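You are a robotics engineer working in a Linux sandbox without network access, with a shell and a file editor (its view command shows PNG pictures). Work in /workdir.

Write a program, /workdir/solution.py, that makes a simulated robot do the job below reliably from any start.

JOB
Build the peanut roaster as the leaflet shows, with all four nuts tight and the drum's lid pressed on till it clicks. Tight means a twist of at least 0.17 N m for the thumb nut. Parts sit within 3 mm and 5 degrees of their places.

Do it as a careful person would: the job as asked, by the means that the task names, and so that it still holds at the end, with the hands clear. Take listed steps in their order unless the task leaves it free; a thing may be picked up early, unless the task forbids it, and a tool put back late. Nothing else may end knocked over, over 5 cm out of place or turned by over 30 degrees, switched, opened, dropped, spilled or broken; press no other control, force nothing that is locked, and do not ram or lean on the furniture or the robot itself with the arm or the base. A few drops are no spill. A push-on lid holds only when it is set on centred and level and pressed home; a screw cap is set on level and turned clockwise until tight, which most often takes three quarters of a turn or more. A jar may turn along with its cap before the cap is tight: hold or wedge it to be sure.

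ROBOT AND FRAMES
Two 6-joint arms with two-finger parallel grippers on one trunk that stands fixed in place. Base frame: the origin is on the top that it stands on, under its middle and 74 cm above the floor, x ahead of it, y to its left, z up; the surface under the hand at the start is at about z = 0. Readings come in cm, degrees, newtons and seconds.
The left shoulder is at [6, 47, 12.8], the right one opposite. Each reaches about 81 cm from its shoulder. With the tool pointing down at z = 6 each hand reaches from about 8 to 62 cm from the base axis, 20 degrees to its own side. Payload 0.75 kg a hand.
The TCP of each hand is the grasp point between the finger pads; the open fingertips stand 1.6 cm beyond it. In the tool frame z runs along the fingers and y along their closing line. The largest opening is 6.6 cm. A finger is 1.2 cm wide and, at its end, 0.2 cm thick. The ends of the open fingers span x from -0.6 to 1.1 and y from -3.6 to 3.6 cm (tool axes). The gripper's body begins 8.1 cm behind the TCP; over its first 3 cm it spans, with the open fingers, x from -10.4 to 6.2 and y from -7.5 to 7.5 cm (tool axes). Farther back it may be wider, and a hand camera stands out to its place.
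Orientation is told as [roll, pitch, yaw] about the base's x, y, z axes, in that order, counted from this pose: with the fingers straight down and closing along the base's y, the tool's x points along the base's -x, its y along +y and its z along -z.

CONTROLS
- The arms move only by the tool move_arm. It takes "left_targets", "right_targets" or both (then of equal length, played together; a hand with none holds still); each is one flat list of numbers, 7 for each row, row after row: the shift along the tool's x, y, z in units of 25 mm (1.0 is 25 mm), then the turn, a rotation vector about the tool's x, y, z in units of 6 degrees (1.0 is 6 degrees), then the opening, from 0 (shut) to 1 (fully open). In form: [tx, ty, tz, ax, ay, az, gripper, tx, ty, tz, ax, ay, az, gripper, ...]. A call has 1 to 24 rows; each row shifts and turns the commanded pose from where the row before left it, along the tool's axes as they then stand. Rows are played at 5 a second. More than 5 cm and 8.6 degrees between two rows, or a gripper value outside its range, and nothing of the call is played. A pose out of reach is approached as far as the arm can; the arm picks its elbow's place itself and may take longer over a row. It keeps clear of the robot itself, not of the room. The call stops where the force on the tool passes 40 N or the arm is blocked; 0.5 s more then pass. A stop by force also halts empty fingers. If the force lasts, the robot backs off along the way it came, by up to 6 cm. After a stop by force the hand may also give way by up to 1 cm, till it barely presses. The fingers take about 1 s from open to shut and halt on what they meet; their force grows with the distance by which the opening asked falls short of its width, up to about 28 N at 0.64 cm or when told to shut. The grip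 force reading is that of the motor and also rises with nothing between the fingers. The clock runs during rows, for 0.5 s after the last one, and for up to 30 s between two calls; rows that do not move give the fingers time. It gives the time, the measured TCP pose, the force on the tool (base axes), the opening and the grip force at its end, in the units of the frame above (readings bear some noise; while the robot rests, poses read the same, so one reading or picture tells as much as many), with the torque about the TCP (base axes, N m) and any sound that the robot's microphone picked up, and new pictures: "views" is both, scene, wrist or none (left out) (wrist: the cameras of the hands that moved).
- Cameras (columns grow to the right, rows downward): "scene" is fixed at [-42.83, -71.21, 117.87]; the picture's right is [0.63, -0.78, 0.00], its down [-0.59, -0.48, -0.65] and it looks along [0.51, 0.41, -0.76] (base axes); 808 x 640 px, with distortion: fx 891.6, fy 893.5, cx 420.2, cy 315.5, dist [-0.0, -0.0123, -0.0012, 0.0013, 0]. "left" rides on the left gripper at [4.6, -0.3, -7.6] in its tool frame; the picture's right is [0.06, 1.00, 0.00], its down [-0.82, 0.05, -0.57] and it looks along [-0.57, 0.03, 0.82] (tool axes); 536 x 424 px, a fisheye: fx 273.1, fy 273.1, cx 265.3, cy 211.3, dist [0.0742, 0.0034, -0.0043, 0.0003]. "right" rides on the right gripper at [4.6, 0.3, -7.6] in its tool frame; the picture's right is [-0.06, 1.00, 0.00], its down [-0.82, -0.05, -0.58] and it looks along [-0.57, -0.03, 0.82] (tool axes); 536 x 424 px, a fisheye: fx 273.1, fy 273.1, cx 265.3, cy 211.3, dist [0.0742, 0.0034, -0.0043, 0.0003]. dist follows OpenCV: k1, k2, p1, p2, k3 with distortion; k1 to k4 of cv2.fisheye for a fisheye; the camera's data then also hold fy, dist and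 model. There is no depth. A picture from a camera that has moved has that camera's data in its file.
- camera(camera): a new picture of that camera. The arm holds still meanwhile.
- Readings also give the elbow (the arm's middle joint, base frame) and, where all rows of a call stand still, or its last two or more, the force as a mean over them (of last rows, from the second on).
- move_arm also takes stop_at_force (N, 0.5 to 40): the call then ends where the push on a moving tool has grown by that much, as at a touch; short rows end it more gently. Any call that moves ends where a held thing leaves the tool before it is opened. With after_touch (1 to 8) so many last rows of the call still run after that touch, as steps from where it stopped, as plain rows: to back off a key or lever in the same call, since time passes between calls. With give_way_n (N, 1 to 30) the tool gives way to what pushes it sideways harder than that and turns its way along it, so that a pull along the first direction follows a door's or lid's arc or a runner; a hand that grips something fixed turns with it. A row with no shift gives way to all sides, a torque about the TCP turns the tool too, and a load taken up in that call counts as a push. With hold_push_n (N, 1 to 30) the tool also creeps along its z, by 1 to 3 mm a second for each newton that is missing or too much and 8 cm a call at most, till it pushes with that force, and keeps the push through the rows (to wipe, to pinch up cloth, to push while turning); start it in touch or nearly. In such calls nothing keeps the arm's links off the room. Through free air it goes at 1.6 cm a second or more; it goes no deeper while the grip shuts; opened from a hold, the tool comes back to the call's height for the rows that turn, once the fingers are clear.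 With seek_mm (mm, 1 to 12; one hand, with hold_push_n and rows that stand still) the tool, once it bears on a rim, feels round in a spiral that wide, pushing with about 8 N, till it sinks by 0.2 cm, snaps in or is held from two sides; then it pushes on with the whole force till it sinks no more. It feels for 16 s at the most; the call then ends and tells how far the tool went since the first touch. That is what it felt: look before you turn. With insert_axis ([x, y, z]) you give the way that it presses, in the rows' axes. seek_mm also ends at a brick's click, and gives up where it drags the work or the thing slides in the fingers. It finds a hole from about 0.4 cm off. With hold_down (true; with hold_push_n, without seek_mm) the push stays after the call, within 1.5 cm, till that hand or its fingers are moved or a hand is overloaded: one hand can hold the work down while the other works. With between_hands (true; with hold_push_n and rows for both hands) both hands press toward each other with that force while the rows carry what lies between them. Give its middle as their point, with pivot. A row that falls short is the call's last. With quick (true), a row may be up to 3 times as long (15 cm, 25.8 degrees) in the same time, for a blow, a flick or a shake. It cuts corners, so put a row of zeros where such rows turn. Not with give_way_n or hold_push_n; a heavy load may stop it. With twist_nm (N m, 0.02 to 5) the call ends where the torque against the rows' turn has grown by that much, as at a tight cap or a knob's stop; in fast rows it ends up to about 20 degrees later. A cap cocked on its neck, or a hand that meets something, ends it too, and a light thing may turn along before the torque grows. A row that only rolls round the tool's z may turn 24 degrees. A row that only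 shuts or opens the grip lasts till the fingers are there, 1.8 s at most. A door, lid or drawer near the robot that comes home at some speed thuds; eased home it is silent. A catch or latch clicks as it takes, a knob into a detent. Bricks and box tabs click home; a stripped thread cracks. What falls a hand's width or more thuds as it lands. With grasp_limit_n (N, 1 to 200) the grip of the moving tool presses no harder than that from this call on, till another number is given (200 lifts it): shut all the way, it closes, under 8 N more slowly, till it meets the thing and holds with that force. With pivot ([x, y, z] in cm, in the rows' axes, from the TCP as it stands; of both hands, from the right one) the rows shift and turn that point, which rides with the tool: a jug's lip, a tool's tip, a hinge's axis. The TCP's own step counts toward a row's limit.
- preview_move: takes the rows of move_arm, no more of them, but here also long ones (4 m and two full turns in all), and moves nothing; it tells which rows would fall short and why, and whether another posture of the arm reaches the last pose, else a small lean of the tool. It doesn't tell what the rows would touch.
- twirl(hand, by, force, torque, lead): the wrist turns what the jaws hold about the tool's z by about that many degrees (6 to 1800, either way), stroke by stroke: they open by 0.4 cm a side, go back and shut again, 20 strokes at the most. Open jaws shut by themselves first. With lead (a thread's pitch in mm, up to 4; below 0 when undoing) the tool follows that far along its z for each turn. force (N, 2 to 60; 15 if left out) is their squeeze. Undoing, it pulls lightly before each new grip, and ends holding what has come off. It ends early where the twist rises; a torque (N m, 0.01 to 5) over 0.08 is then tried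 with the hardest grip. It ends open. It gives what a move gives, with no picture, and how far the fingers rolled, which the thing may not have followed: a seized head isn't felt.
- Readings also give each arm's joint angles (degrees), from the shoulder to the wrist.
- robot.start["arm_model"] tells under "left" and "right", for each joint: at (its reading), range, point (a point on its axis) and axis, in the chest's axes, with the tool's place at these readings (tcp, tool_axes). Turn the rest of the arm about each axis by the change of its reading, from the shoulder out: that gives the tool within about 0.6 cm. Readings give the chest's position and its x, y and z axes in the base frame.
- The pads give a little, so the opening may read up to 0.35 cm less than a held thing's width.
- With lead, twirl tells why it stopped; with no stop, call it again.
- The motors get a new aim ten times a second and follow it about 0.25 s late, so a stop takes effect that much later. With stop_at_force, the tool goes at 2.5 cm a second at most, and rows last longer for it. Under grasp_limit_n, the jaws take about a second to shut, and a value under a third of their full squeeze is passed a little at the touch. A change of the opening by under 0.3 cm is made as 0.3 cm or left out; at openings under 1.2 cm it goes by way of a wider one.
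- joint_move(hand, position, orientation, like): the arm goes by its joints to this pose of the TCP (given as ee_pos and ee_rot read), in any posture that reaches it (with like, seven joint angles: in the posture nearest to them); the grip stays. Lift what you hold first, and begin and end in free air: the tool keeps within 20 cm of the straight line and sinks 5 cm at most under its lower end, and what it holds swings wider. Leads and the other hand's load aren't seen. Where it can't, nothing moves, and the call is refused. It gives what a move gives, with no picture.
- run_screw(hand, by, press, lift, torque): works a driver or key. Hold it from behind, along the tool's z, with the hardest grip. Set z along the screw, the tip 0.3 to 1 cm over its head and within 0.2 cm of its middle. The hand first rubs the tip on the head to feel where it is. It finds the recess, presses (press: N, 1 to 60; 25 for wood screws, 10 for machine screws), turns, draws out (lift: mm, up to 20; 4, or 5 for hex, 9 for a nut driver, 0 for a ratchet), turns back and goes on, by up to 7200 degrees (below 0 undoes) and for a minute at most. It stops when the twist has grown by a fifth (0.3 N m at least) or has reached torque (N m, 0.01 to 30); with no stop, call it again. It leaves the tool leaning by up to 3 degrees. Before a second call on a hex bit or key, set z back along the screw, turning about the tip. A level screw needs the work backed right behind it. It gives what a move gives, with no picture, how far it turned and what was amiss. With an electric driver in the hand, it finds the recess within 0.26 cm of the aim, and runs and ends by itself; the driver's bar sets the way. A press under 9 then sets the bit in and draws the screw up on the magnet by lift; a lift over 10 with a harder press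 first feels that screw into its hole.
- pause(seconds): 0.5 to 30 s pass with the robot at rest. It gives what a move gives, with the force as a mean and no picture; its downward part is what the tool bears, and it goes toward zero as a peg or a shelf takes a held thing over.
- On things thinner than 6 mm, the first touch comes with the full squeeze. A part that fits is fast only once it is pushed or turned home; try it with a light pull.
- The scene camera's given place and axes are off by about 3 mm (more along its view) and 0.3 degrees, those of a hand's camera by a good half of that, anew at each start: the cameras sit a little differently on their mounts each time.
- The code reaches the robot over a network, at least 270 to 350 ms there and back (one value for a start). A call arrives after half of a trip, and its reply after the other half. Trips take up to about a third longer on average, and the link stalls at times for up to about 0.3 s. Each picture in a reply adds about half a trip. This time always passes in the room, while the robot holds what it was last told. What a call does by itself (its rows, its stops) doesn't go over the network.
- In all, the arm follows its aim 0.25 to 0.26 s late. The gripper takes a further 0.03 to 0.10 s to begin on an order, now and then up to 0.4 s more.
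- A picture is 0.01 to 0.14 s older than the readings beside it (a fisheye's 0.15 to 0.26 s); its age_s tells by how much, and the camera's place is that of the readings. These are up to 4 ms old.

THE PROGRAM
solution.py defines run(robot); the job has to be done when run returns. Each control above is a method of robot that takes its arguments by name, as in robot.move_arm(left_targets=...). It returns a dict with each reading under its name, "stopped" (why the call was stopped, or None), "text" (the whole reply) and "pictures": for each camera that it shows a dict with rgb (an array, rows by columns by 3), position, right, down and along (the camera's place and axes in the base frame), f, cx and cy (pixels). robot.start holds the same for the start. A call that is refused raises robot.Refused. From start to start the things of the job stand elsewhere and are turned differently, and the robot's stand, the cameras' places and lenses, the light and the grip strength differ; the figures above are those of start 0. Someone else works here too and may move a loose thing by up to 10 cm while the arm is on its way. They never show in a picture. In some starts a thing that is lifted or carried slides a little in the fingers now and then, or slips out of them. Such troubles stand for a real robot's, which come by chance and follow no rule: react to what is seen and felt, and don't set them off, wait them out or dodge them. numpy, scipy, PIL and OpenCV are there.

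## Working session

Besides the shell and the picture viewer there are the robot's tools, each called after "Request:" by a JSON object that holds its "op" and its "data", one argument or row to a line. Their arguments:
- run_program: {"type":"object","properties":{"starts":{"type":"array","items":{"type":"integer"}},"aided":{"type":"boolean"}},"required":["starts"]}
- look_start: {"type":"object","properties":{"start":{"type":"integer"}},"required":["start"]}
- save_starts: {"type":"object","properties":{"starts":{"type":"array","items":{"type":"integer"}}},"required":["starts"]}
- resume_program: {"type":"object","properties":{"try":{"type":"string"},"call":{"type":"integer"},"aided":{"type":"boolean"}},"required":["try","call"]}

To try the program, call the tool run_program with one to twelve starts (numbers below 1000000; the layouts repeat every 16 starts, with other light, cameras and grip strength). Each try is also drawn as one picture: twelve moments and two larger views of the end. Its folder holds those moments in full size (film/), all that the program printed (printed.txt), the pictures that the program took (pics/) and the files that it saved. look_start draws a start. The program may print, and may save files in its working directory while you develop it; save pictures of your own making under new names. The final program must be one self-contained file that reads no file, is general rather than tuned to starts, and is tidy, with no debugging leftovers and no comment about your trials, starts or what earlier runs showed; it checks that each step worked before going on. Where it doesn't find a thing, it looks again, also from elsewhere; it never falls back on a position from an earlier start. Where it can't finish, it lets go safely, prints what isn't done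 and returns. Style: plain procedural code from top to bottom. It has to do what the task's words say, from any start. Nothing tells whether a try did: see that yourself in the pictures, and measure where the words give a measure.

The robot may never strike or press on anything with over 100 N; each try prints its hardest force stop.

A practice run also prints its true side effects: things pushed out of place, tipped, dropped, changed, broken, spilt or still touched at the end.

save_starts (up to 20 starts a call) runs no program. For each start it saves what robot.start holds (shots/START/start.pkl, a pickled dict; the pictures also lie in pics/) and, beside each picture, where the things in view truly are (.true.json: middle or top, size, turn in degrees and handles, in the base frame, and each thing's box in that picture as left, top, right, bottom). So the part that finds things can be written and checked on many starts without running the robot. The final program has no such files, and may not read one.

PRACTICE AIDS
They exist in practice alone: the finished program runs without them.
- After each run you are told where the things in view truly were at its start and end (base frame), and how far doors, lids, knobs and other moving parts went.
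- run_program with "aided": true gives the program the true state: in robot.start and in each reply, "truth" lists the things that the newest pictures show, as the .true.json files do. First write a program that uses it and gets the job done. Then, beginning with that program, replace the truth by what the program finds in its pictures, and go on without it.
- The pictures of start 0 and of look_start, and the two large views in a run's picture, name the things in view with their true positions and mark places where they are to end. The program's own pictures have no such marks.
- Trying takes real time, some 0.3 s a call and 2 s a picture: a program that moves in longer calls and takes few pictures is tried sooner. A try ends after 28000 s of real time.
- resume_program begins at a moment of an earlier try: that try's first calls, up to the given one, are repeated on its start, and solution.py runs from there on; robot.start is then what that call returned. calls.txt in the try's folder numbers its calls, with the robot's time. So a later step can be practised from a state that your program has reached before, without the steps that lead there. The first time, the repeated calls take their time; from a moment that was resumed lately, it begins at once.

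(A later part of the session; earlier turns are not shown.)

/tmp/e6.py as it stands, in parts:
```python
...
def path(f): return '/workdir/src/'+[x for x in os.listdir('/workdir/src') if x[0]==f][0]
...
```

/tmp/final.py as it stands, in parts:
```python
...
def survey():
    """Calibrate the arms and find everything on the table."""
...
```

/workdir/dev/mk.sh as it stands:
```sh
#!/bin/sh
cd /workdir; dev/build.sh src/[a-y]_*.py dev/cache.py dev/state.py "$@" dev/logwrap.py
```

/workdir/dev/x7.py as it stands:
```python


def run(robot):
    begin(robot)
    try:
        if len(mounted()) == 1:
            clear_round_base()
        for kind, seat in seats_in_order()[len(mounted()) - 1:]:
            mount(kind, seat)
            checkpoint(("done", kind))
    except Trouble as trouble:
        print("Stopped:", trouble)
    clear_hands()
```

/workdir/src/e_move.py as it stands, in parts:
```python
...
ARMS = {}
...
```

```bash
cd /workdir && cat src/i_act.py | head -330
```

```text
# ---------------------------------------------------------------- the survey

SURVEY = np.array([[10, -15, 105, -20, 115, -15], [15, -15, 110, -25, 90, -60], [5, 25, 65, -20, 100, -85],
                   [25, -15, 110, -35, 65, -145], [35, 0, 95, 15, 105, 20], [50, 15, 75, -15, 60, -125],
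                   [60, 15, 75, -10, 105, -30], [75, 10, 75, 0, 95, 75], [25, 30, 60, 35, 110, 70],
                   [25, 5, 100, 45, 60, 140], [55, -10, 95, 30, 65, 120]], float)
SURVEY_ORDER = {"left": (10, 9, 8, 7, 6, 5, 4, 0, 1, 2, 3, 0), "right": (0, 1, 2, 3, 0, 4, 5, 6, 7, 8, 9, 10)}


def find_base():
    """Look over the table with both hands, from other places too if the base does not show; gives the views and the base's pose."""
    for aside in (0, 6, 12):
        views = []
        drive({hand: [PARK * SIGNS[hand]] for hand in HANDS})
        for numbers in zip(*(SURVEY_ORDER[hand] for hand in HANDS)):
            drive({hand: [(SURVEY[number] + [0, 0, 0, aside, 0, aside]) * SIGNS[hand]] for hand, number in zip(HANDS, numbers)})
            views += both_views()
        drive({hand: [PARK * SIGNS[hand]] for hand in HANDS})
        scene = look(None)
        frame = calibrate(views, scene)
        if frame is not None:
            return views + [scene], frame
    raise Trouble("the base is not to be seen")


def survey():
    """Calibrate the arms and find everything on the table."""
    views, frame = find_base()
    things = WORLD["things"]
    things.append({"kind": "base", "pose": frame, "seat": np.eye(4)})
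    WORLD["edge"] = find_table_edge(views)
    WORLD["wall"] = WORLD["edge"] + 2.5
    things.append(find_leaflet(views, things))
    things += [find_board("rack", -1, views, things), find_board("cradle", 1, views, things)]
    things += find_racked_panels(things[2], views, things)
    for kind, count in COUNTS.items():
        tried = {}
        for _ in range(count - len(loose_parts(kind))):
            found = find_part(kind, views, known_but(), False, tried) or find_part(kind, views, known_but(), True, tried)
            things.append(found or {"kind": kind, "pose": np.eye(4), "lost": "anywhere"})


# ---------------------------------------------------------------- carrying


def base():
    return WORLD["things"][0]


def carried_along():
    """Bring the poses of held parts up to date."""
    for hand, arm in ARMS.items():
        if arm["held"]:
            arm["held"]["part"]["pose"] = tool_now(hand) @ arm["held"]["grip"]


def mark_lost(part):
    """Note that the part has to be looked for near its last pose."""
    part.pop("seat", None)
    part["lost"] = "near"


def check_grip(hand):
    """Raise Trouble where the part has left the fingers."""
    held = ARMS[hand]["held"]
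    carried_along()
    if held and (width_now(hand) < held["shut"] - max(0.12, 0.3 * held["shut"]) or "left the tool" in str(ROBOT["reply"]["stopped"])):
        ARMS[hand]["held"] = None
        mark_lost(held["part"])
        raise Trouble("the %s slipped out" % held["part"]["kind"])


def make_way(hand, goals):
    """Send the other arm off where it stands near this one at any of these joint readings."""
    other = other_hand(hand)
    bodies = arm_bodies(other, read_joints(other))
    if min(clearance(arm_bodies(hand, q), bodies, 4) for q in goals) < 4:
        travel(other, PARK * SIGNS[other])


def back_off(hand, corners):
    """Go back a little along a way on which the arm has met something, and keep farther off from now on."""
    WORLD["bumps"] += 1
    WORLD["wall"] -= 1.0 * (hand == "left" and "upper arm" in ROBOT["reply"]["stopped"])
    steps = [corners[0]] + short_rows(hand, corners[0], corners[1:], 2.0)
    reached = np.abs(np.array(steps) - read_joints(hand)).max(axis=1).argmin()
    move(hand, steps[max(reached - 4, 0):max(reached, 1)][::-1], 2.0, learnt=False)


def travel(hand, goal):
    """Take the arm by a free way to the joint readings goal."""
    if ARMS[hand]["astray"]:
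        regain_aim(hand)
    try:
        corners = route(hand, goal)
    except Trouble:
        other = other_hand(hand)
        if ARMS[other]["held"] or np.abs(read_joints(other) - PARK * SIGNS[other]).max() < 5:
            raise
        move(other, route(other, PARK * SIGNS[other]), learnt=False)
        corners = route(hand, goal)
    ARMS[hand]["lag"], start = np.zeros(6), read_joints(hand)
    arrived = move(hand, corners)
    check_grip(hand)
    if not arrived:
        reason = ROBOT["reply"]["stopped"]
        if reason:
            back_off(hand, [start] + corners)
        raise Trouble("the %s arm did not arrive: %s" % (hand, reason or "out of reach"))
    learn_lag(hand, 0.6)


def rise(hand, height):
    """Lift the hand, straight up as far as it can; with a panel in stages, as it may jam, and then it is left where it is."""
    start, held = read_joints(hand), ARMS[hand]["held"]
    corners = [lifted(hand, start, share * height) for share in (0.25, 0.5, 0.75, 1)]
    for stage in np.split(np.array(corners), 4 if held and held["part"]["kind"] in PANELS else 1):
        move(hand, stage, 2.0, learnt=False)
        check_grip(hand)
        if held and force_now(hand)[2] < -17:
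            move(hand, [start], 1.0, learnt=False)
            give_up(hand)
            raise Trouble("the %s is caught" % held["part"]["kind"])


def withdraw(hand, way):
    """Take the open fingers off a part in this direction, and lift them."""
    if way[2] < 0.99:
        move(hand, line(hand, tool_now(hand), shift(*3 * way) @ tool_now(hand)), 1.5, learnt=False)
    rise(hand, LIFT + 1)


def look_at_part(hand, part, doubt, reach):
    """Measure a part from the hand's camera; tells whether it is still about where it was."""
    kind, view, known = part["kind"], look(hand), known_but(part)
    shape, colour = SHAPES[kind], evidence(view, COLOURS[kind], known)
    blockers = blockers_near(known, part["pose"][:3, 3], shape["radius"] + 4)
    starts = [part["pose"], slide_jointly([view], [colour], shape, part["pose"], reach, [0], blockers)[1]]
    fit = best_fit([view], shape, starts, doubt, blockers, prior=part["pose"])
    merit = fit["score"] + max(0.3 * colour_fit([view], [colour], shape, fit["pose"]), 0.13)
    note("look", kind, "merit", merit, fit["score"], "moved", pose_step(inv(part["pose"]) @ fit["pose"]))
    if merit > 0.5:
        part["pose"] = fit["pose"]
    return merit > 0.5


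def grasp_miss(hand, part, grasp):
    return pose_step(inv(part["pose"] @ grasp["frame"]) @ tool_now(hand))


def reach_for(hand, part, grasp, back):
    """Bring the open fingers round the part, coming from this shift away; tells whether the part is still there."""
    for attempt in range(4):
        tool = part["pose"] @ grasp["frame"]
        start = shift(*(back * (1 if attempt == 0 else 0.6))) @ tool
        move(hand, [joints_to(hand, shift(*back * 0.5) @ start)] * (attempt == 0) + [joints_to(hand, start)], 1.2)
        if attempt == 0:
            learn_lag(hand, 0.6)
        arrived = move(hand, line(hand, start, tool), 1.0)
        if not look_at_part(hand, part, [0.25, 0.25, 0.1, 1.5, 1.5, 3], 0.4):
            return False
        miss = grasp_miss(hand, part, grasp)
        note("reach", part["kind"], miss, force_now(hand))
        landed = norm(force_now(hand)) > (15 if miss[2] < -0.6 else 22)
        if landed or not arrived or np.all(np.abs(miss[:3]) < [0.22, 0.3, 0.22]):
            break
        learn_lag(hand, 0.6)
    return norm(miss[:3]) < 0.7


def press_down(hand, tool, depth, force):
    """Lower the hand from this pose, by so much at the most, till it bears with this force; gives the pose asked last."""
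    free = force_now(hand)[2]
    for _ in range(round(depth / 0.15)):
        tool = shift(z=-0.15) @ tool
        move(hand, [joints_to(hand, tool)], 0.5)
        note("  press", tool_now(hand)[2, 3] - tool[2, 3], force_now(hand)[2] - free)
        if force_now(hand)[2] > free + force:
            break
    return tool


def close_on(hand, part, grasp):
    """Shut the fingers on the part and check that they have it."""
    set_fingers(hand, 0)
    note("shut", part["kind"], width_now(hand), ROBOT["reply"][hand + "_finger_force"])
    if not -0.45 < width_now(hand) - grasp["width"] < 0.4 or width_now(hand) < 0.04:
        set_fingers(hand, grasp["width"] + 1.5)
        return False
    grip = inv(tool_now(hand)) @ part["pose"]
    miss = pose_step(grip @ grasp["frame"])
    grip = step_pose(miss * [1, 0, 1, 0, 1, 0]) @ inv(grasp["frame"])
    ARMS[hand]["held"] = dict(grasp, part=part, grip=grip, shut=width_now(hand), failures=0, origin=part["pose"])
    return True


def go_above(hand, tool):
    """Take the open hand to where its camera looks down on this pose of the tool."""
    low, obstacles = joints_to(hand, tool), surroundings()
    ARMS[hand]["opening"] = OPEN
    heights = [lifted(hand, low, height) for height in (4.5, 7, 10, 13)]
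    above = max(heights, key=lambda q: min(clearance(arm_bodies(hand, q), obstacles, 1), body_room(hand, tool_at(hand, q)) - 0.5))
    make_way(hand, [low, above])
    travel(hand, above)


def take(part, plan):
    """Shut the hand on a part by the planned grasp; tells whether it was there."""
    hand, grasp = plan["hand"], plan["grasp"]
    go_above(hand, shift(*2 * plan["way in"]) @ part["pose"] @ grasp["frame"])
    if not look_at_part(hand, part, [0.5, 0.5, 0.12, 3, 3, 5], 0.8):
        return False
    ARMS[hand]["opening"] = plan["opening"]
    if reach_for(hand, part, grasp, 3 * plan["way in"]):
        if grasp["shallow"] and part["kind"] in PANELS:
            press_down(hand, part["pose"] @ grasp["frame"], 0.6, 5)
        if close_on(hand, part, grasp):
            return True
    withdraw(hand, plan["way in"])
    return False


def pick(part, plan):
    """Take a loose part and lift it."""
    part.setdefault("misses", []).append(part["pose"] @ plan["grasp"]["frame"])
    if not take(part, plan):
        mark_lost(part)
        raise Trouble("the %s was not where it had been seen" % part["kind"])
    part.update(misses=[], doubts=0)
    rise(plan["hand"], LIFT + 1)


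def let_go(plan):
    carried_along()
    ARMS[plan["hand"]]["held"] = None
    set_fingers(plan["hand"], plan["release"])
    withdraw(plan["hand"], plan["way out"])


def give_up(hand):
    """Let go of the held part where it is."""
    held = ARMS[hand]["held"]
    mark_lost(held["part"])
    let_go({"hand": hand, "release": held["width"] + 1.0, "way out": UP})


def check_slide(hand, grip):
    """Raise Trouble where the part has left this grip by so much that its way has to be planned anew."""
    held = ARMS[hand]["held"]
    change = pose_step(held["grip"] @ inv(grip))
    if norm(change[:3]) > 0.9 or norm(change[3:]) > 9:
        raise Trouble("the %s has slid in the fingers" % held["part"]["kind"])


def put_down(part, plan):
    """Set a held part down for a while."""
    hand, grip = plan["hand"], ARMS[plan["hand"]]["held"]["grip"]
    above = joints_to(hand, shift(z=LIFT) @ tool_for(hand, plan["target"]))
    make_way(hand, [above, joints_to(hand, tool_for(hand, plan["target"]))])
    travel(hand, above)
    measure_held(hand, [look(hand), look(None)])
    check_slide(hand, grip)
    tool = tool_for(hand, plan["target"])
    move(hand, line(hand, shift(z=LIFT) @ tool, shift(z=-0.25) @ tool), 1.0)
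    check_grip(hand)
    let_go(plan)
    part["pose"] = plan["target"]
    if plan["target"][2, 2] < 0.999:
        mark_lost(part)


def set_aside(hand):
    """Put down a part that cannot go on as it is held."""
    held = ARMS[hand]["held"]
    part = held["part"]
    turns = [pose(turn=DOWN) @ spin(y=lean) @ held["grip"] for lean in (0, -30, 30, -55, 55)]
    stops = [stop for place in free_spots(part, 5) for turn in turns for stop in stops_at(part, place, turn)]
    back = [held["origin"]] * int(held["origin"][2, 3] < 9 and part["kind"] not in PANELS)
    low = [stop for stop in stops if apply(stop, SHAPES[part["kind"]]["middle"])[2] < 4]
    for choices in filter(None, [low + back, stops] + [[shift(z=height) @ stop for stop in stops] for height in (0.5, 1, 2)]):
        plan = plan_direct(part, picks_of(part, None), choices, False)
        if plan["cost"] < np.inf:
            put_down(part, plan)
            mark_lost(part)
            return
    raise Trouble("there is no place to put the %s down" % part["kind"])


def drag(part):
    """Draw a part that cannot be taken into the open, with the shut fingers pressed on it."""
    plan = plan_drag(part)
    if plan is None:
        part.setdefault("misses", []).append(part["pose"])
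        mark_lost(part)
        raise Trouble("the %s lies where it cannot be taken" % part["kind"])
    hand, tool, aside = plan
    go_above(hand, shift(z=2) @ tool)
    tool = inv(part["pose"]) @ tool
    there = look_at_part(hand, part, [0.5, 0.5, 0.12, 3, 3, 5], 0.8)
    mark_lost(part)
    if there:
        over, near = (shift(z=height) @ part["pose"] @ tool for height in (3, 0.45))
        set_fingers(hand, 0)
        move(hand, [joints_to(hand, over)], 1.2)
        move(hand, line(hand, over, near), 0.8)
        pressed = press_down(hand, near, 1.35, 6)
        move(hand, line(hand, pressed, shift(*aside) @ pressed), 0.5)
        rise(hand, LIFT + 1)
        part["pose"] = shift(*aside) @ part["pose"]


def hand_over(part, plan):
    """Pass a held part to the other hand."""
    giver, taker, grasp = plan["hand"], other_hand(plan["hand"]), plan["taken"]
    goal = joints_to(giver, tool_for(giver, plan["meeting"]))
    make_way(giver, [goal])
    travel(giver, goal)
    grip = ARMS[giver]["held"]["grip"]
    measure_held(giver, [look(giver), look(None)])
    check_slide(giver, grip)
    ARMS[taker]["opening"] = OPEN
    travel(taker, joints_to(taker, part["pose"] @ grasp["frame"] @ shift(z=-6)))
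    check_grip(giver)
    given, back = ARMS[giver]["held"], -3 * (part["pose"] @ grasp["frame"])[:3, 2]
    taken = look_at_part(taker, part, [0.5, 0.5, 0.5, 3, 3, 3], 0.8)
    if not taken:
        measure_held(giver, [look(giver), look(taker)])
    else:
```

```bash
cd /workdir && cat src/i_act.py | tail -n +331; cat dev/mock.py | head -70; cat dev/hook.py; cat /tmp/hook2.py
```

```text
        ARMS[taker]["opening"] = min(grasp["width"] + 2, OPEN)
        taken = reach_for(taker, part, grasp, back) and close_on(taker, part, grasp)
    leaver = giver if taken else taker
    if taken:
        ARMS[giver]["held"] = None
        set_fingers(giver, given["width"] + 1.5)
    move(leaver, line(leaver, tool_now(leaver), tool_now(leaver) @ shift(z=-5)), 1.5, learnt=False)
    check_grip(other_hand(leaver))
    if not taken:
        raise Trouble("the %s hand could not take the %s" % (taker, part["kind"]))


# ---------------------------------------------------------------- looking for lost parts


def watch_poses(hand, centre, elevations, distances):
    """Tool poses from which the hand's camera looks at the centre."""
    cameras = []
    for azimuth in range(0, 360, 20):
        for elevation in elevations:
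            for distance in distances:
                facing = shift(*centre) @ spin(z=azimuth) @ spin(y=-elevation) @ shift(x=distance) @ spin(y=-90) @ spin(z=90)
                cameras += [facing @ spin(z=roll) @ spin(x=-14) for roll in range(0, 360, 45)]
    return np.array(cameras) @ inv(ARMS[hand]["mount"])


def visit(hand, q):
    """Take a free hand to these joint readings; tells whether it got there."""
    try:
        make_way(hand, [q])
        travel(hand, q)
    except Trouble:
        return False
    return True


def views_round(centre, elevations, distances):
    """Look at a place from three sides."""
    views, obstacles, hand = [], surroundings(), min(HANDS, key=lambda hand: norm(SHOULDERS[hand] - centre))
    ARMS[hand]["opening"] = OPEN
    tools = watch_poses(hand, centre, elevations, distances)
    joints, sights = joints_to(hand, tools), unit(centre - (tools @ ARMS[hand]["mount"])[:, :3, 3])
    costs = strain(hand, tools) + sights[:, 2]
    for _ in range(3):
        _, at = cheapest(costs + np.abs(joints - read_joints(hand)).max(axis=1) / 150,
                         lambda number: 0 if clearance(arm_bodies(hand, joints[number]), obstacles, 4) >= 4 else np.inf)
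        if at:
            views += [look(hand)] if visit(hand, joints[at]) else []
            costs = costs + 3 * np.exp(-(norm(sights - sights[at], axis=1) / 0.6) ** 2)
    return views


def both_views():
    return [look(hand) for hand in HANDS]


def close_views(part):
    return views_round(middle_of(part), (30, 45, 60), (22, 27)) or both_views()


def views_all_over():
    """Go through the poses of the survey again, as far as they are free."""
    views = []
    for hand in HANDS:
        ARMS[hand]["opening"] = OPEN
        views += [look(hand) for q in SURVEY * SIGNS[hand] if clearance(arm_bodies(hand, q), surroundings(), 2) >= 2 and visit(hand, q)]
        visit(hand, PARK * SIGNS[hand])
    return views


def best_find(kind, views, known, likely=None):
    """The likeliest part of this kind that the views and the scene camera show besides the known things, or None."""
    views = views + [look(None)]
    found = [] if likely is None else [judge(kind, likely, views, [evidence(view, COLOURS[kind], known) for view in views], known)]
    found = [fit for fit in found if fit["merit"] > FOUND and is_apart(fit, known)]
    for thorough in (False, True):
        if not thorough or not any(is_sure(fit, kind) for fit in found):
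            found += filter(None, [find_part(kind, views, known, thorough, {})])
    return max(found, key=lambda fit: fit["merit"], default=None)


def look_near(part, known):
    """Look round the place where a part is thought to be; gives what is found, or None."""
    kind, views, found = part["kind"], [], None
    centre = middle_of(part) * [1, 1, 0] + 2 * UP
    for elevations, distances in (((50, 65, 80), (25, 30)), ((40, 55, 70), (22, 27, 34))):
        views += views_round(centre, elevations, distances)
        found = best_find(kind, views, known, part["pose"]) or found
        if found and is_sure(found, kind) and norm(middle_of(found) - centre) < 12:
            break
        centre = middle_of(found) if found else centre + [0.5, 0.5, 1]
    return found


def seek(part):
    """Look for a lost part near its last place; all over the table too, where it does not show clearly or has often been missed."""
    kind = part["kind"]
    found = look_near(part, known_but()) if part["lost"] == "near" else None
    if not found or not is_sure(found, kind) or len(part.get("misses", [])) % 4 == 3:
        known = known_but() + [found] * bool(found)
        other = best_find(kind, views_all_over(), known)
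        other = other and (look_near(other, known) or other)
        if other and (not found or is_sure(other, kind) or other["merit"] > found["merit"] + 0.04):
            found = other
    note("FOUND", kind, *((found["merit"], found["pose"][:3, 3], "tilt", angle_between(found["pose"][:3, 2], UP), truth_miss(found)) if found else ("nothing",)))
    part.update({"pose": found["pose"], "lost": None} if found else {"lost": "anywhere"})


def find_lost(kind):
    """Look for the lost parts of a kind; all over the table only when no other is at hand."""
    for where in ("near", "anywhere"):
        for part in WORLD["things"]:
            if part["kind"] == kind and part.get("lost") == where and (where == "near" or not loose_parts(kind)):
                seek(part)
    if not loose_parts(kind):
        raise Trouble("no %s is to be seen" % kind)


# ---------------------------------------------------------------- measuring at the roaster

ON_TABLE = (1, 1, 0.003, 0.01, 0.01, 3)
LOOSELY = (0.3, 0.3, 0.3, 3, 3, 3)
HOVER = 1.0
HOSTS = {"bar": "pan", "bearing": "bridge", "drum": "bearing", "lid": "drum"}


def mounted():
    return [thing for thing in WORLD["things"] if "seat" in thing and not holder_of(thing)]


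def post_watcher(holder, part, frame, ways):
    """Put the free hand where its camera sees the part at this pose and stays clear of the holder at the joint readings ways."""
    hand, shape = other_hand(holder), SHAPES[part["kind"]]
    points = apply(frame, shape["skin"][::max(1, len(shape["skin"]) // 60)])
    points = np.vstack([points, points - ENTRY[part["kind"]] * 0.3 * UP - UP * HOVER])
    centre, tool = points.mean(axis=0), true_tool(ARMS[holder]["errors"], holder, ways[0])
    ARMS[hand]["opening"] = OPEN
    tools = np.vstack([watch_poses(hand, centre, (25, 40, 55), (19, 24, 30)), [tool_now(hand)]])
    joints, eyes = joints_to(hand, tools), (tools @ ARMS[hand]["mount"])[:, :3, 3]
    sight = unit(centre - eyes)
    costs = 0.3 * strain(hand, tools) + norm(centre - eyes, axis=1) / 10
    costs -= np.minimum(np.abs(sight @ tool[:3, int(part["kind"] != "nut")]), 0.7)
    costs += np.minimum(np.abs(joints - joints[-1]).max(axis=1) / 60, 0.5) + np.abs(joints - joints[-1]).max(axis=1) / 300
    near, arm = surroundings(), [each for q in ways + [read_joints(holder)] for each in arm_bodies(holder, q)]
    hiding = finger_frames(tool, ARMS[holder]["held"]["width"]) + [(PALM, tool)] + blockers_near(mounted(), centre, 10)

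    def hindrance(number):
        view = {"camera": tools[number] @ ARMS[hand]["mount"], "robot": finger_frames(tools[number], OPEN), **ARMS[hand]["optics"]}
        shown = np.mean(in_picture(view, pixels_of(view, points), 25) & unhidden(view, points, hiding))
        bodies = arm_bodies(hand, joints[number])
        return 4 * (1 - shown) if shown > 0.1 and clearance(bodies, near, 2.5) >= 2.5 and clearance(bodies, arm, 3) >= 3 else np.inf

    for _ in range(3):
        _, at = cheapest(costs, hindrance, slack=0.9)
        if not at:
            break
        try:
            if at[0] < len(tools) - 1:
                travel(hand, joints[at])
            return True
        except Trouble:
            costs[np.abs(joints - joints[at]).max(axis=1) < 25] = np.inf
    return False


def roaster_shape():
    """The base and all that is fixed on it."""
    return joined([(SHAPES[thing["kind"]], thing["seat"]) for thing in mounted() if thing["kind"] not in ("drum", "lid")])


def place_roaster(frame):
    for thing in mounted():
        thing["pose"] = frame @ thing["seat"]


def look_for_roaster(views, blockers):
    """Search a wider space for the roaster, with the scene camera too; gives its likeliest pose."""
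    whole, before, views = roaster_shape(), base()["pose"], [look(None)] + views
    found = [slide_jointly(views[:1], [None], whole, before @ spin(z=yaw), 11, [0], blockers) for yaw in range(-45, 46, 3)]
    starts = [slide_jointly(views, [None] * len(views), whole, frame, 1.2, [0], blockers)[1] for frame in best_poses(found, 4)]
    return best_fit(views, whole, starts, ON_TABLE, blockers)["pose"]


def register(views, blockers):
    """Find the roaster in the views, and set their cameras right by it; tells whether it has been moved."""
    whole, before = roaster_shape(), base()["pose"]
    blockers = blockers + [(SHAPES[thing["kind"]], thing["pose"]) for thing in mounted() if thing["kind"] in ("drum", "lid")]
    starts = [before, slide_jointly(views, [None] * len(views), whole, before, 1.2, [0], blockers)[1]]
    fit = best_fit(views, whole, starts[int(norm(starts[0] - starts[1]) < 0.2):], ON_TABLE, blockers, spreads=(4, 3, 2, 1.5))
    note("base", fit["score"], pose_step(inv(before) @ fit["pose"])[[0, 1, 5]])
    if fit["score"] < 0.45:
        wide = fit_shape(views, whole, look_for_roaster(views, blockers), ON_TABLE, blockers, (4, 3, 2, 1.5))
        note("WIDE", wide["score"], pose_step(inv(before) @ wide["pose"])[[0, 1, 5]])
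        fit = wide if wide["score"] > fit["score"] + 0.04 else fit
    place_roaster(fit["pose"])
    for view in views:
        own = fit_shape([view], whole, fit["pose"], [0.15, 0.15, 0.15, 0.25, 0.25, 0.25], blockers, (3, 2, 1.5, 1, 1, 1))
        note("  cam", view["hand"], own["score"], round(own["length"]), pose_step(inv(fit["pose"]) @ own["pose"]))
        view["camera"] = fit["pose"] @ inv(own["pose"]) @ view["camera"]
    change = pose_step(inv(before) @ fit["pose"])
    return norm(change[:2]) > 2 or abs(change[5]) > 8


def measure_held(hand, views, doubtful=True):
    """Find how the part lies in the fingers; if doubtful, it may also have swung far or be upside down."""
    held, tool = ARMS[hand]["held"], tool_now(hand)
    part, expected, tip = held["part"], tool @ held["grip"], tool @ shift(0.35, 0, 1)
    shape, blockers = SHAPES[part["kind"]], blockers_near(known_but(part), expected[:3, 3], 12)
    maps = [evidence(view, COLOURS[part["kind"]], known_but(part)) for view in views]
    edge_on = part["kind"] in PANELS and all(view["hand"] != other_hand(hand) for view in views)

    def fit_from(starts, prior, looseness=1.0):
        return best_fit(views, shape, starts, looseness * np.array([0.6, 0.2, 0.6, 1, 10, 1]), blockers, axes=tool[:3, :3], prior=prior)

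    def swung(angles, reach):
        frames = [tip @ spin(y=angle) @ inv(tip) @ expected for angle in angles]
        slid = [slide_jointly(views, maps, shape, frame, reach, np.linspace(-reach, reach, 5), blockers) for frame in frames]
        return [shift(*tool[:3, 1] * (tool[:3, 1] @ (expected - frame)[:3, 3])) @ frame for frame in best_poses(slid, 2)]

    steady = fit_from([expected], expected, 0.1 if edge_on else 1.0)
    slid = fit_from(swung((0, -5, 5, -10, 10, -18, 18, -30, 30), 0.65), expected)
    fit = slid if slid["score"] > steady["score"] + (0.1 if edge_on else 0.03) else steady
    others = [fit_from([start], start) for start in swung(range(-96, 97, 6), 1.3)] if doubtful and fit["score"] < 0.42 else []
    if doubtful and part["kind"] in FLIPS and not (part["kind"] == "lid" and held["final"]):
        others.append(fit_from([fit["pose"] @ FLIPS[part["kind"]]], fit["pose"] @ FLIPS[part["kind"]]))
    note("held", part["kind"], fit["score"], round(fit["length"]), "grip change", pose_step(inv(tip) @ fit["pose"] @ inv(expected) @ tip), np.array([o["score"] for o in others]))
    fit = max([dict(fit, score=fit["score"] + 0.07)] + others, key=lambda fit: fit["score"])
    held["grip"], part["pose"] = inv(tool) @ fit["pose"], fit["pose"]


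def refit(views, thing, doubt=(0.2, 0.2, 0.2, 2, 2, 2), start=None):
    """Measure a thing on the roaster anew."""
    blockers = blockers_near(known_but(thing), thing["pose"][:3, 3], 12)
    return fit_shape(views, SHAPES[thing["kind"]], thing["pose"] if start is None else start, doubt, blockers, (2, 2, 1.5, 1, 1, 1))


def seat_now(kind, seat, views):
    """Where a part of this kind is to go, by the thing that takes it."""
    wanted = base()["pose"] @ seat
    hosts = [thing for thing in mounted() if thing["kind"] == HOSTS.get(kind, "base")]
    hosts = hosts if kind == "drum" else sorted(hosts, key=lambda thing: norm(thing["pose"][:3, 3] - wanted[:3, 3]))[:1]
    frames = [refit(views, host)["pose"] @ inv(host.get("meant", np.eye(4))) @ seat for host in hosts]
    if kind == "drum":
        ends = [apply(frame, apply(inv(seat) @ host["meant"], [0, 0, 1.33])) for frame, host in zip(frames, hosts)]
        return pose(np.mean(ends, axis=0), wanted[:3, :3]) @ spin(z=wrap(heading(ends[0] - ends[1]) - heading(wanted[:3, 0]), 180))
    return frames[0] if kind == "lid" else pose(frames[0][:3, 3]) @ spin(z=heading(frames[0][:3, 0]))


def nearest_target(kind, seat, frame):
    """The pose in the seat that takes the least turn from this one."""
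    if kind in ROUND:
        swing = np.cross(frame[:3, 2], seat[:3, 2])
        return pose(seat[:3, 3], spin(*np.degrees(np.arcsin(norm(swing))) * unit(swing))[:3, :3] @ frame[:3, :3])
    return max(targets_for(kind, seat), key=lambda target: np.trace(target[:3, :3].T @ frame[:3, :3]))


def miss_from(target, frame):
    """How a pose lies from the target: along it, across it and above it, and turned about these directions."""
    level = pose(target[:3, 3]) @ spin(z=heading(target[:3, 0]))
    return pose_step(inv(level) @ frame @ inv(target) @ level)


def observe(hand, seat, watched, doubtful=False):
    """Look at the held part and its seat; gives the pose that the part is to have."""
    part = ARMS[hand]["held"]["part"]
    carried_along()
    views = [look(each) for each in (hand, other_hand(hand))[:1 + watched]]
    if register(views, [(SHAPES[part["kind"]], part["pose"])]):
        raise Trouble("the roaster has been moved")
    measure_held(hand, views, doubtful)
    target = nearest_target(part["kind"], seat_now(part["kind"], seat, views), part["pose"])
    note("  off", miss_from(target, part["pose"]))
    return target
"""Runs solution.py on an ideal robot with stubbed vision, to catch slips in the code: mock.py <start with cached survey>"""
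import sys,pickle,os,time,traceback,numpy as np
st=int(sys.argv[1]);os.makedirs('/tmp/mock',exist_ok=True);os.chdir('/tmp/mock')
if os.path.exists('notes.txt'): os.remove('notes.txt')
G={};exec(compile(open('/workdir/solution.py').read(),'solution.py','exec'),G);globals().update({k:v for k,v in G.items() if k[:2]!='__'})
start=pickle.load(open(f'/workdir/shots/{st}/start.pkl','rb'))
class Mock:
    class Refused(Exception): pass
    def __init__(s):
        s.start=start;s.T={h:read_tool(start,h) for h in HANDS};s.w={h:6.6 for h in HANDS};s.t=0
    def reply(s,dt):
        s.t+=dt;r=dict(start,time=s.t,stopped=None,text='chest axes',pictures={},truth=[])
        for h in HANDS:
            q=joints_for(h,s.T[h]);q=q+droop(h,q,ARMS[h]['way']);T=tool_at(h,q)
            r[h+'_ee_pos']=T[:3,3].tolist();r[h+'_ee_rot']=Rotation.from_matrix(T[:3,:3]@DOWN).as_euler('xyz',degrees=True).tolist();r[h+'_grip_width']=s.w[h]
        f=sys._getframe()
        while f:
            if f.f_code.co_name=='press_lid' and f.f_locals.get('depth',0)>1: r['text']+='\nheard: snap'
            if f.f_code.co_name=='firm_stroke' and f.f_locals.get('roll',-99)>0:
                for h in HANDS: r[h+'_ft_torque']=[0,0,.4]
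            f=f.f_back
        s.last=r;return r
    def move_arm(s,**k):
        for h in HANDS:
            if h+'_targets' in k:
                rows=np.array(k[h+'_targets']).reshape(-1,7);assert 1<=len(rows)<=24
                for row in rows:
                    d=row[:6]*ROW_UNITS
                    assert norm(d[:3])<=5 and (norm(d[3:])<=8.6 or (norm(d[:5])<1e-6 and abs(d[5])<=24)) and 0<=row[6]<=1,row
                    s.T[h]=s.T[h]@step_pose(d);w=row[6]*6.6
                    if w<0.1:
                        f=sys._getframe()
                        while f and 'grasp' not in f.f_locals: f=f.f_back
                        w=(ARMS[h]['held']['width'] if ARMS[h]['held'] else f.f_locals['grasp'].get('width',2.4) if f else 2.4)-0.05
                    s.w[h]=w
        return s.reply(len(rows)/5+.8)
    def joint_move(s,hand,position,orientation,like=None):
        s.T[hand]=pose(position,Rotation.from_euler('xyz',orientation,degrees=True).as_matrix()@DOWN);return s.reply(1)
    def pause(s,seconds): return s.reply(seconds)
    def twirl(s,**k): return s.reply(10)
    def camera(s,camera):
        p=dict(start['pictures'][camera])
        if camera!='scene':
            C=read_tool(s.last,camera)@ARMS[camera]['told mount'];p.update(position=C[:3,3],right=C[:3,0],down=C[:3,1],along=C[:3,2])
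        return {'pictures':{camera:p}}
real_fit=G['fit_shape']
def fake_fit(views,shape,frame,doubt,blockers=(),spreads=(1,),prior=None,axes=np.eye(3)):
    r=real_fit(views,shape,frame,doubt,blockers,(1,),prior,axes);return dict(r,pose=frame if prior is None else prior,score=0.75)
G['fit_shape']=fake_fit;G['slide_jointly']=lambda views,maps,shape,frame,*a,**k:(0.5,frame);G['colour_fit']=lambda *a:0.8
G['checkpoint']=lambda tag:None
if len(sys.argv)>2: exec(open(sys.argv[2]).read())
G['run'](Mock())
_w=G['work_ends_in']
def w(hand,seat,watched):
    if ARMS[hand]['held']['part']['kind'] in PANELS:
        t=observe(hand,seat,watched);ease_tilt(hand,t,np.array([1.4,0]));print('eased',ends_of(hand,t)[:,2],offset(hand,t))
        swing_in(hand,t,np.array([1.4,0]),0);print('swung',ends_of(hand,t)[:,2],offset(hand,t))
    return _w(hand,seat,watched)
G['work_ends_in']=w
exec(open('/workdir/dev/hook.py').read())
_s=G['sits_right'];N=[0]
def s(part,seat,views):
    if part['kind']=='bar':
        N[0]+=1
        if N[0] in (2,3,5): 
            r=_s(part,seat,views);part.pop('seat');return False
    return _s(part,seat,views)
G['sits_right']=s
G['find_part']=lambda *a:None
G['SURE']=2
```

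```bash
cd /workdir && ls runs | tail -12 && ls runs/025_start30 | head -20 && cat > /tmp/rs.py <<'EOF'
import sys,pickle,glob,os,time,numpy as np,cv2
name=sys.argv[1];d='/workdir/runs/'+name
G={};exec(compile(open('/tmp/final_test.py').read(),'final','exec'),G)
L=pickle.load(open(d+'/log.pkl','rb'))
fs={c:sorted(glob.glob(f'{d}/pics/*_{c}.png'),key=lambda f:int(os.path.basename(f).split('_')[0])) for c in ('left','right','scene')}
def fill(r):
    for c,p in (r.get('pictures') or {}).items(): p['rgb']=cv2.imread(fs[c].pop(0))[:,:,::-1].copy()
    return r
class Link:
    class Refused(Exception): pass
    start=fill(L['start']);n=0
    def __getattr__(s,nm):
        def f(**kw):
            a,b,r=L['calls'][Link.n];Link.n+=1
            assert a==nm,(a,nm,Link.n)
            return fill(r)
        return f
t=time.time()
G['connect'](Link());G['survey']()
print(Link.n,time.time()-t)
old=pickle.load(open(d+'/survey.pkl','rb'))[0]
np.set_printoptions(suppress=True,precision=2)
for a,b in zip(G['WORLD']['things'],old['things']):
    print(a['kind'],round(a.get('merit',0),2),round(float(np.abs(a['pose']-b['pose']).max()),3),end=' | ')
print()
parts=[t for t in G['WORLD']['things'] if t['kind'] in('nut','lid','bar','pan')]
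for p in parts[::3]:
    t=time.time();pl=G['plan_drag'](p);print(p['kind'],pl and (pl[0],pl[2]),round(time.time()-t,1))
EOF
python dev/final.py /tmp/final_test.py; time python /tmp/rs.py 025_start30
```

```text
024_start7
024_start8
024_start9
025_start16
025_start17
025_start19
025_start20
025_start22
025_start26
025_start28
025_start29
025_start30
calls.txt
dump_1124.pkl
dump_1245.pkl
dump_1264.pkl
dump_1288.pkl
dump_557.pkl
dump_564.pkl
dump_584.pkl
film
film.png
log.pkl
notes.txt
pics
printed.txt
solution.py
survey.pkl
unused globals []
2935 lines; longest 142 over 140: 1 []
39 67.73867177963257
base 0 0.0 | leaflet 0.62 0.352 | rack 0.66 0.0 | cradle 0.7 0.0 | long 0.8 0.0 | long 0.68 0.001 | short 0.74 0.0 | short 0.79 0.001 | drum 0.7 0.0 | pan 0.92 0.0 | bridge 0.91 0.0 | bridge 0.95 0.0 | lid 0.81 0.086 | bearing 0.79 1.997 | bearing 0.76 0.0 | nut 0.86 0.002 | nut 0.91 0.002 | nut 0.87 0.003 | nut 0.84 0.001 | bar 0.91 0.001 | bar 0.91 0.001 | bar 0.83 0.0 | bar 0.97 0.0 | 
pan ('left', array([-2.5 , -4.33,  0.  ])) 0.5
nut ('left', array([5., 0., 0.])) 0.5
bar ('right', array([-5.,  0.,  0.])) 0.4
bar ('right', array([-5.,  0.,  0.])) 0.1
real	1m14.216s
user	1m38.491s
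sys	0m0.744s
```

```bash
cd /workdir && cat src/j_fit.py
```

```text
# ---------------------------------------------------------------- feeling parts into their seats
# The big joints stick by several millimetres. So the shoulder alone bears down while the wrist alone searches.

BEAR = 0.45
SHOULDER = np.array([0, 1.0, 0, 0, 0, 0])
HALF_SPANS = {"bar": 4.25, "long": 8.35, "short": 5.35, "bridge": POST_Y}


def offset(hand, target):
    """How the held part lies from the target, by the arm's readings."""
    carried_along()
    return miss_from(target, ARMS[hand]["held"]["part"]["pose"])


def tool_for(hand, frame):
    return frame @ inv(ARMS[hand]["held"]["grip"])


def joint_effects(hand, target, grip):
    """How a degree of each joint shifts and turns what is held in this grip, in the target's axes."""
    nudged = read_joints(hand) + np.vstack([np.zeros(6), 0.1 * np.eye(6)])
    steps = [miss_from(target, true_tool(ARMS[hand]["errors"], hand, q) @ grip) for q in nudged]
    return 10 * (np.array(steps[1:]) - steps[0]).T


def take_up_slack(hand):
    """Note how far each joint's aim has to lead for it to turn one way or the other; the shoulder has just been lowered."""
    arm, q = ARMS[hand], read_joints(hand)
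    arm["usual lead"] = np.array([0.1 * way - droop(hand, q, way * np.ones(6)) for way in (-1, 1)])
    arm["lead"] = arm["usual lead"].copy()
    arm["lead"][1, 1] = np.clip(arm["aim"][1] - q[1] + 0.05, arm["lead"][1, 1] - 0.8, arm["lead"][1, 1] + 0.8)


def slide(hand, target, spot, height):
    """Bear down toward this height over the target, and slide the part to the spot: along, across and turned."""
    arm, q, now = ARMS[hand], read_joints(hand), offset(hand, target)
    effects, turn = joint_effects(hand, target, arm["held"]["grip"]), np.zeros(6)
    if spot is not None:
        turn[3:] = np.clip(np.linalg.solve(effects[[0, 1, 5], 3:], spot - now[[0, 1, 5]]), -3, 3)
    way = np.sign(turn) * (np.abs(turn) > 0.04)
    sides = (way > 0).astype(int), np.arange(6)
    aim = np.where(way != 0, q + turn + arm["lead"][sides], arm["aim"])
    aim[1] = q[1] + arm["lead"][1, 1] + (height - now[2] - effects[2] @ turn) / effects[2, 1]
    drive({hand: [aim]}, 0.13 if spot is not None else 0.2)
    check_grip(hand)
    after = read_joints(hand)
    lead = arm["aim"] - after + 0.15 * way * ((after - q) * way < 0.04)
    usual = arm["usual lead"][sides]
    arm["lead"][sides] = np.where(way != 0, np.clip(lead, usual - 1.2, usual + 1.2), arm["lead"][sides])
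    note("  slide", spot, height, "->", offset(hand, target), "F", force_now(hand), "aim-q", arm["aim"] - after, "dq", after - q, tru(hand))
    return offset(hand, target)[2]


def touch_down(hand, target, entry):
    """Lower the part till it bears on the rim of its seat or sinks in; gives its height."""
    take_up_slack(hand)
    height = slide(hand, target, None, entry - BEAR)
    for _ in range(4):
        if height < entry + 0.12 or height > entry + 0.8 and force_now(hand)[2] > 18:
            break
        ARMS[hand]["lead"][1, 1] += 0.15
        before, height = height, slide(hand, target, None, entry - BEAR)
        if before - 0.04 < height < entry + 0.4:
            ARMS[hand]["lead"][1, 1] -= 0.15
            break
    return height


def has_sunk(hand, target, top):
    """Whether the part has sunk from this height on the rim; a short part has to show it by going on."""
    kind, height = ARMS[hand]["held"]["part"]["kind"], offset(hand, target)[2]
    enough = max(ENTRY[kind] - 0.38, 0.14)
    return height < enough or height < top - 0.17 and (kind in HALF_SPANS or slide(hand, target, None, height - 0.65) < enough)


def search(hand, target, top):
    """Sweep the part to and fro on the rim, which it meets at the height top; tells whether it sank."""
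    side, harder = 1 if offset(hand, target)[1] > 0 else -1, 0.06 if ARMS[hand]["held"]["part"]["kind"] in PANELS else 0.1
    for number, along in enumerate((0, 0.1, -0.1, 0.03, 0.2, -0.2)):
        for across in (0.25 * side, -0.25 * side):
            slide(hand, target, np.array([along, across, 0]), top - BEAR - harder * number)
            if norm(offset(hand, target)[:2]) > 1.0:
                return False
            if has_sunk(hand, target, top):
                return True
        side = -side
    return False


def work_onto_stud(hand, seat, watched):
    """Nudge a nut that bears on its stud till the tip is in its hole, looking each time; gives the target, or None."""
    for number in range(8):
        target = observe(hand, seat, watched)
        miss = offset(hand, target)
        if norm(miss[:2]) < 0.2 and miss[2] < ENTRY["nut"] - 0.2:
            return target
        if norm(miss[:2]) > 0.5:
            break
        spot = np.r_[-0.05 * unit(miss[:2]), miss[5]] if norm(miss[:2]) > 0.08 or number % 2 else None
        slide(hand, target, spot, ENTRY["nut"] - BEAR - 0.07 * number)
    return None


def ends_of(hand, target):
    """Where the two lower ends of a held long part lie from the target."""
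    part = ARMS[hand]["held"]["part"]
    half = HALF_SPANS[part["kind"]]
    return apply(inv(target) @ part["pose"], [[half, 0, 0], [-half, 0, 0]])


def swing_in(hand, target, depths, number):
    """With one end in its seat, push toward it and swing the other over its own; sweep a part that lies level."""
    low = np.sign(depths[0] - depths[1]) * (np.ptp(depths) > 0.25 and depths.max() > 0.15)
    half, height = HALF_SPANS[ARMS[hand]["held"]["part"]["kind"]], offset(hand, target)[2]
    along, bear = (0.17 * low, 0.3) if low else ((0, 0.12, -0.12)[number % 3], 0.55)
    for across in np.array([1, -1, 1]) * (0.13 if low else 0.18):
        slide(hand, target, np.array([along, across, -low * np.degrees(across / half)]), height - bear - 0.12 * number)


def ease_tilt(hand, target, depths):
    """Raise the end of a panel that has sunk so deep that the other cannot enter."""
    kind, low = ARMS[hand]["held"]["part"]["kind"], np.sign(depths[0] - depths[1])
    frame = target @ shift(0.1 * low, 0, ENTRY[kind] - 0.25) @ spin(y=low * np.degrees(0.35 / HALF_SPANS[kind]))
    move(hand, [joints_to(hand, tool_for(hand, frame))], 0.3)
    check_grip(hand)
    note("  eased", offset(hand, target), tru(hand))


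def work_ends_in(hand, seat, watched):
    """Work a long part that has begun to sink till both its ends are in, looking each time; gives the target, or None."""
    kind = ARMS[hand]["held"]["part"]["kind"]
    for number in range(7):
        target = observe(hand, seat, watched)
        ends = ends_of(hand, target)
        depths, astray = ENTRY[kind] - ends[:, 2], np.abs(offset(hand, target)[:2]).max()
        note("ENDS", ENTRY[kind] - depths)
        if np.any((depths > 0.3) & (np.abs(ends[:, 1]) > 0.6)):
            break
        if depths.min() > (0.45 if kind in PANELS else 0.2) and astray < 0.4:
            return target
        if astray > (0.45 if depths.max() > 0.6 else 0.9) or number == 6:
            break
        if np.ptp(depths) > 1.05 and depths.min() < 0.25 and kind in PANELS:
            ease_tilt(hand, target, depths)
        swing_in(hand, target, depths, number)
    return None


def push_home(hand, target):
    """Take a part that has entered down to its seat; tells whether it got there, or a panel so near that it slides in by itself."""
    kind, height = ARMS[hand]["held"]["part"]["kind"], offset(hand, target)[2]
    if kind in PANELS:
        move(hand, [joints_to(hand, tool_for(hand, shift(z=height - 0.3) @ target))], 0.3)
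    for _ in range(7):
        goal = max(height - 1.6, -0.4)
        move(hand, line(hand, tool_now(hand), tool_for(hand, shift(z=goal) @ target)), 0.5)
        check_grip(hand)
        before, height = height, offset(hand, target)[2]
        note("  home", offset(hand, target), force_now(hand), tru(hand))
        if kind in PANELS and np.abs(ends_of(hand, target)[:, 1]).max() > 0.5:
            return False
        if height < 0.15 or height > before - 0.15:
            break
    return height < (1.5 if kind in PANELS else 0.45 if kind == "nut" else 0.25)


def approach(hand, plan, seat):
    """Bring the held part over its seat, with the other hand watching; gives its target and whether it is watched."""
    part, target = ARMS[hand]["held"]["part"], plan["target"]
    kind = part["kind"]
    clear = ENTRY[kind] + (3.0 if kind in PANELS else 1.4)
    hover = joints_to(hand, tool_for(hand, shift(z=clear) @ target))
    above = lifted(hand, hover, 2.5)
    make_way(hand, [hover, above])
    ways = [hover, above, lifted(hand, hover, 7), joints_to(hand, tool_for(hand, target))]
    watched = post_watcher(hand, part, shift(z=ENTRY[kind] + HOVER) @ target, ways)
    post, grip = read_joints(other_hand(hand)), ARMS[hand]["held"]["grip"]
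    travel(hand, above)
    if not watched or np.abs(read_joints(other_hand(hand)) - post).max() > 3:
        watched = post_watcher(hand, part, shift(z=ENTRY[kind] + HOVER) @ target, ways)
    for attempt in range(3):
        move(hand, [lifted(hand, hover, 1.5), hover], 1.0)
        check_grip(hand)
        learn_lag(hand, 0.6)
        note("q", read_joints(hand))
        target = observe(hand, seat, watched, attempt == 0)
        check_slide(hand, grip)
        hover = joints_to(hand, tool_for(hand, shift(z=clear) @ target))
        miss = offset(hand, target)
        if norm(miss[:2]) < 0.6 and norm(miss[3:]) < 3:
            break
    return target, watched


def feel_in(hand, seat, target, watched):
    """Work the held part from above its seat into it; gives the target, or None where it did not go in."""
    kind = ARMS[hand]["held"]["part"]["kind"]
    entry, start = ENTRY[kind], target @ shift(y=0.5) if kind in PANELS else target
    low = line(hand, tool_now(hand), tool_for(hand, shift(z=entry + 0.6) @ start))[-1]
    move(hand, [lifted(hand, low, 3.4 if kind in PANELS else 2.0), low - SHOULDER, low], 0.6)
    note("  near", offset(hand, target), ARMS[hand]["aim"] - read_joints(hand))
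    top = touch_down(hand, target, entry)
    if top > entry + 0.4:
        return None
    if kind == "nut":
        return work_onto_stud(hand, seat, watched)
    if not has_sunk(hand, target, entry - 0.05) and not search(hand, target, top):
        return None
    return work_ends_in(hand, seat, watched) if kind in HALF_SPANS else target
```

```bash
cd /workdir && dev/mk.sh dev/x7.py; cat > /tmp/hook3.py <<'EOF'
_i=G['insert']
def ins(part,plan,seat):
    print('roaster', G['look_for_roaster'](G['both_views'](),[])[:3,3])
    G['lower_and_leave'](plan['hand']); print('left', part.get('lost'), ARMS[plan['hand']]['held'])
    raise SystemExit
G['insert']=ins
EOF
(python dev/mock.py 7 /tmp/hook3.py 2>&1 | tail -5); (time python dev/mock.py 7 /tmp/hook2.py 2>&1 | tail -3); grep -c RESULT /tmp/mock/notes.txt; cp -r src cache/src_ctx11
```

```text
3085 solution.py
216d963d22 bas0.00 lea0.83 rac0.64 cra0.75 lon0.73 lon0.68 sho0.78 sho0.72 dru0.72 pan0.93 bri0.86 bri0.92 lid0.86 bea0.83 bea0.80 nut0.95 nut0.91 nut0.95 nut0.84 bar1.01 bar0.97 bar0.94 bar0.95
roaster [35.31  0.99  0.  ]
left near None
real 1 cpu 6
eased [4.6 5.3] [ 0.1  -0.01  4.95 -0.01  3.75  0.  ]
swung [4.25 4.95] [ 0.17  0.13  4.6   0.01  3.74 -1.4 ]
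real 97 cpu 121
21
real	1m41.653s
user	1m59.967s
sys	0m1.443s
```

Request:
{"op": "run_program", "data": {
  "starts": [32,33,34,36,37,39,40,41,43,44,45,46],
  "aided": true
}}

```text
start 32: the simulator could not run this start; take another

start 33: the simulator could not run this start; take another

start 34: the simulator could not run this start; take another

start 36: the simulator could not run this start; take another

start 37: the simulator could not run this start; take another

start 39: the simulator could not run this start; take another

start 40: the simulator could not run this start; take another

start 41: the simulator could not run this start; take another

start 43: the simulator could not run this start; take another

start 44: the simulator could not run this start; take another

start 45: the simulator could not run this start; take another

start 46: the simulator could not run this start; take another
```

```bash
cd /workdir; ls runs | tail -14; ls -la runs/026_start32 runs/025_start20 2>&1 | head -40; df -h /workdir /tmp; du -sh runs cache; free -g; nproc
```

```text
025_start29
025_start30
026_start32
026_start33
026_start34
026_start36
026_start37
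026_start39
026_start40
026_start41
026_start43
026_start44
026_start45
026_start46
runs/025_start20:
total 164
drwxr-xr-x  4 agent agent   4096 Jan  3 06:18 .
drwxr-xr-x 97 agent agent   4096 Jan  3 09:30 ..
drwxr-xr-x  2 agent agent   4096 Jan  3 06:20 .link
drwxr-xr-x  2 agent agent   4096 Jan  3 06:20 pics
-rw-r--r--  1 agent agent      0 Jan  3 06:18 printed.txt
-rw-r--r--  1 agent agent 148523 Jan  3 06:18 solution.py

runs/026_start32:
total 168
drwxr-xr-x  4 agent agent   4096 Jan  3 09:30 .
drwxr-xr-x 97 agent agent   4096 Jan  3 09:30 ..
drwxr-xr-x  2 agent agent   4096 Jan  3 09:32 .link
drwxr-xr-x  2 agent agent   4096 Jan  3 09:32 pics
-rw-r--r--  1 agent agent      0 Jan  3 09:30 printed.txt
-rw-r--r--  1 agent agent 152557 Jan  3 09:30 solution.py
Filesystem      Size  Used Avail Use% Mounted on
/dev/vda        252G  2.9G   79G   4% /
/dev/vda        252G  2.9G   79G   4% /
1.4G	runs
11M	cache
               total        used        free      shared  buff/cache   available
Mem:               3           0           3           0           0           3
Swap:              0           0           0
2
```

```bash
cd /workdir && for d in runs/026_start*; do echo $d $(ls $d/pics | wc -l) $(stat -c %y $d/printed.txt | cut -c12-19) $(stat -c %y $d/pics | cut -c12-19) $(ls $d | tr '\n' ' '); done; ps aux --sort=-rss | head -5 | cut -c1-150
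```

```text
runs/026_start32 56 09:30:32 09:32:48 pics printed.txt solution.py
runs/026_start33 56 09:30:04 09:32:21 pics printed.txt solution.py
runs/026_start34 56 09:30:59 09:33:12 pics printed.txt solution.py
runs/026_start36 56 09:30:56 09:33:11 pics printed.txt solution.py
runs/026_start37 56 09:30:56 09:33:07 pics printed.txt solution.py
runs/026_start39 56 09:30:32 09:32:48 pics printed.txt solution.py
runs/026_start40 56 09:30:31 09:32:42 pics printed.txt solution.py
runs/026_start41 56 09:30:06 09:32:15 pics printed.txt solution.py
runs/026_start43 56 09:30:03 09:32:15 pics printed.txt solution.py
runs/026_start44 56 09:30:06 09:32:14 pics printed.txt solution.py
runs/026_start45 56 09:30:30 09:32:38 pics printed.txt solution.py
runs/026_start46 56 09:30:59 09:33:07 pics printed.txt solution.py
USER       PID %CPU %MEM    VSZ   RSS TTY      STAT START   TIME COMMAND
root         1  0.6  0.3  66168 13684 ?        S<Ll 06:05   1:29 /process_api --firecracker-init --addr 0.0.0.0:2024 --max-ws-buffer-size 32768 --bloc
agent    11725  0.0  0.1   7112  4232 ?        R    09:46   0:00 ps aux --sort=-rss
agent     1729  0.0  0.0   6036  3504 ?        Ss   06:07   0:00 bash /dev/fd/3
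```

Request:
{"op": "save_starts", "data": {
  "starts": [32]
}}

```text
shots/32: start.pkl, pics/000_scene.true.json, pics/000_right.true.json, pics/000_left.true.json
```

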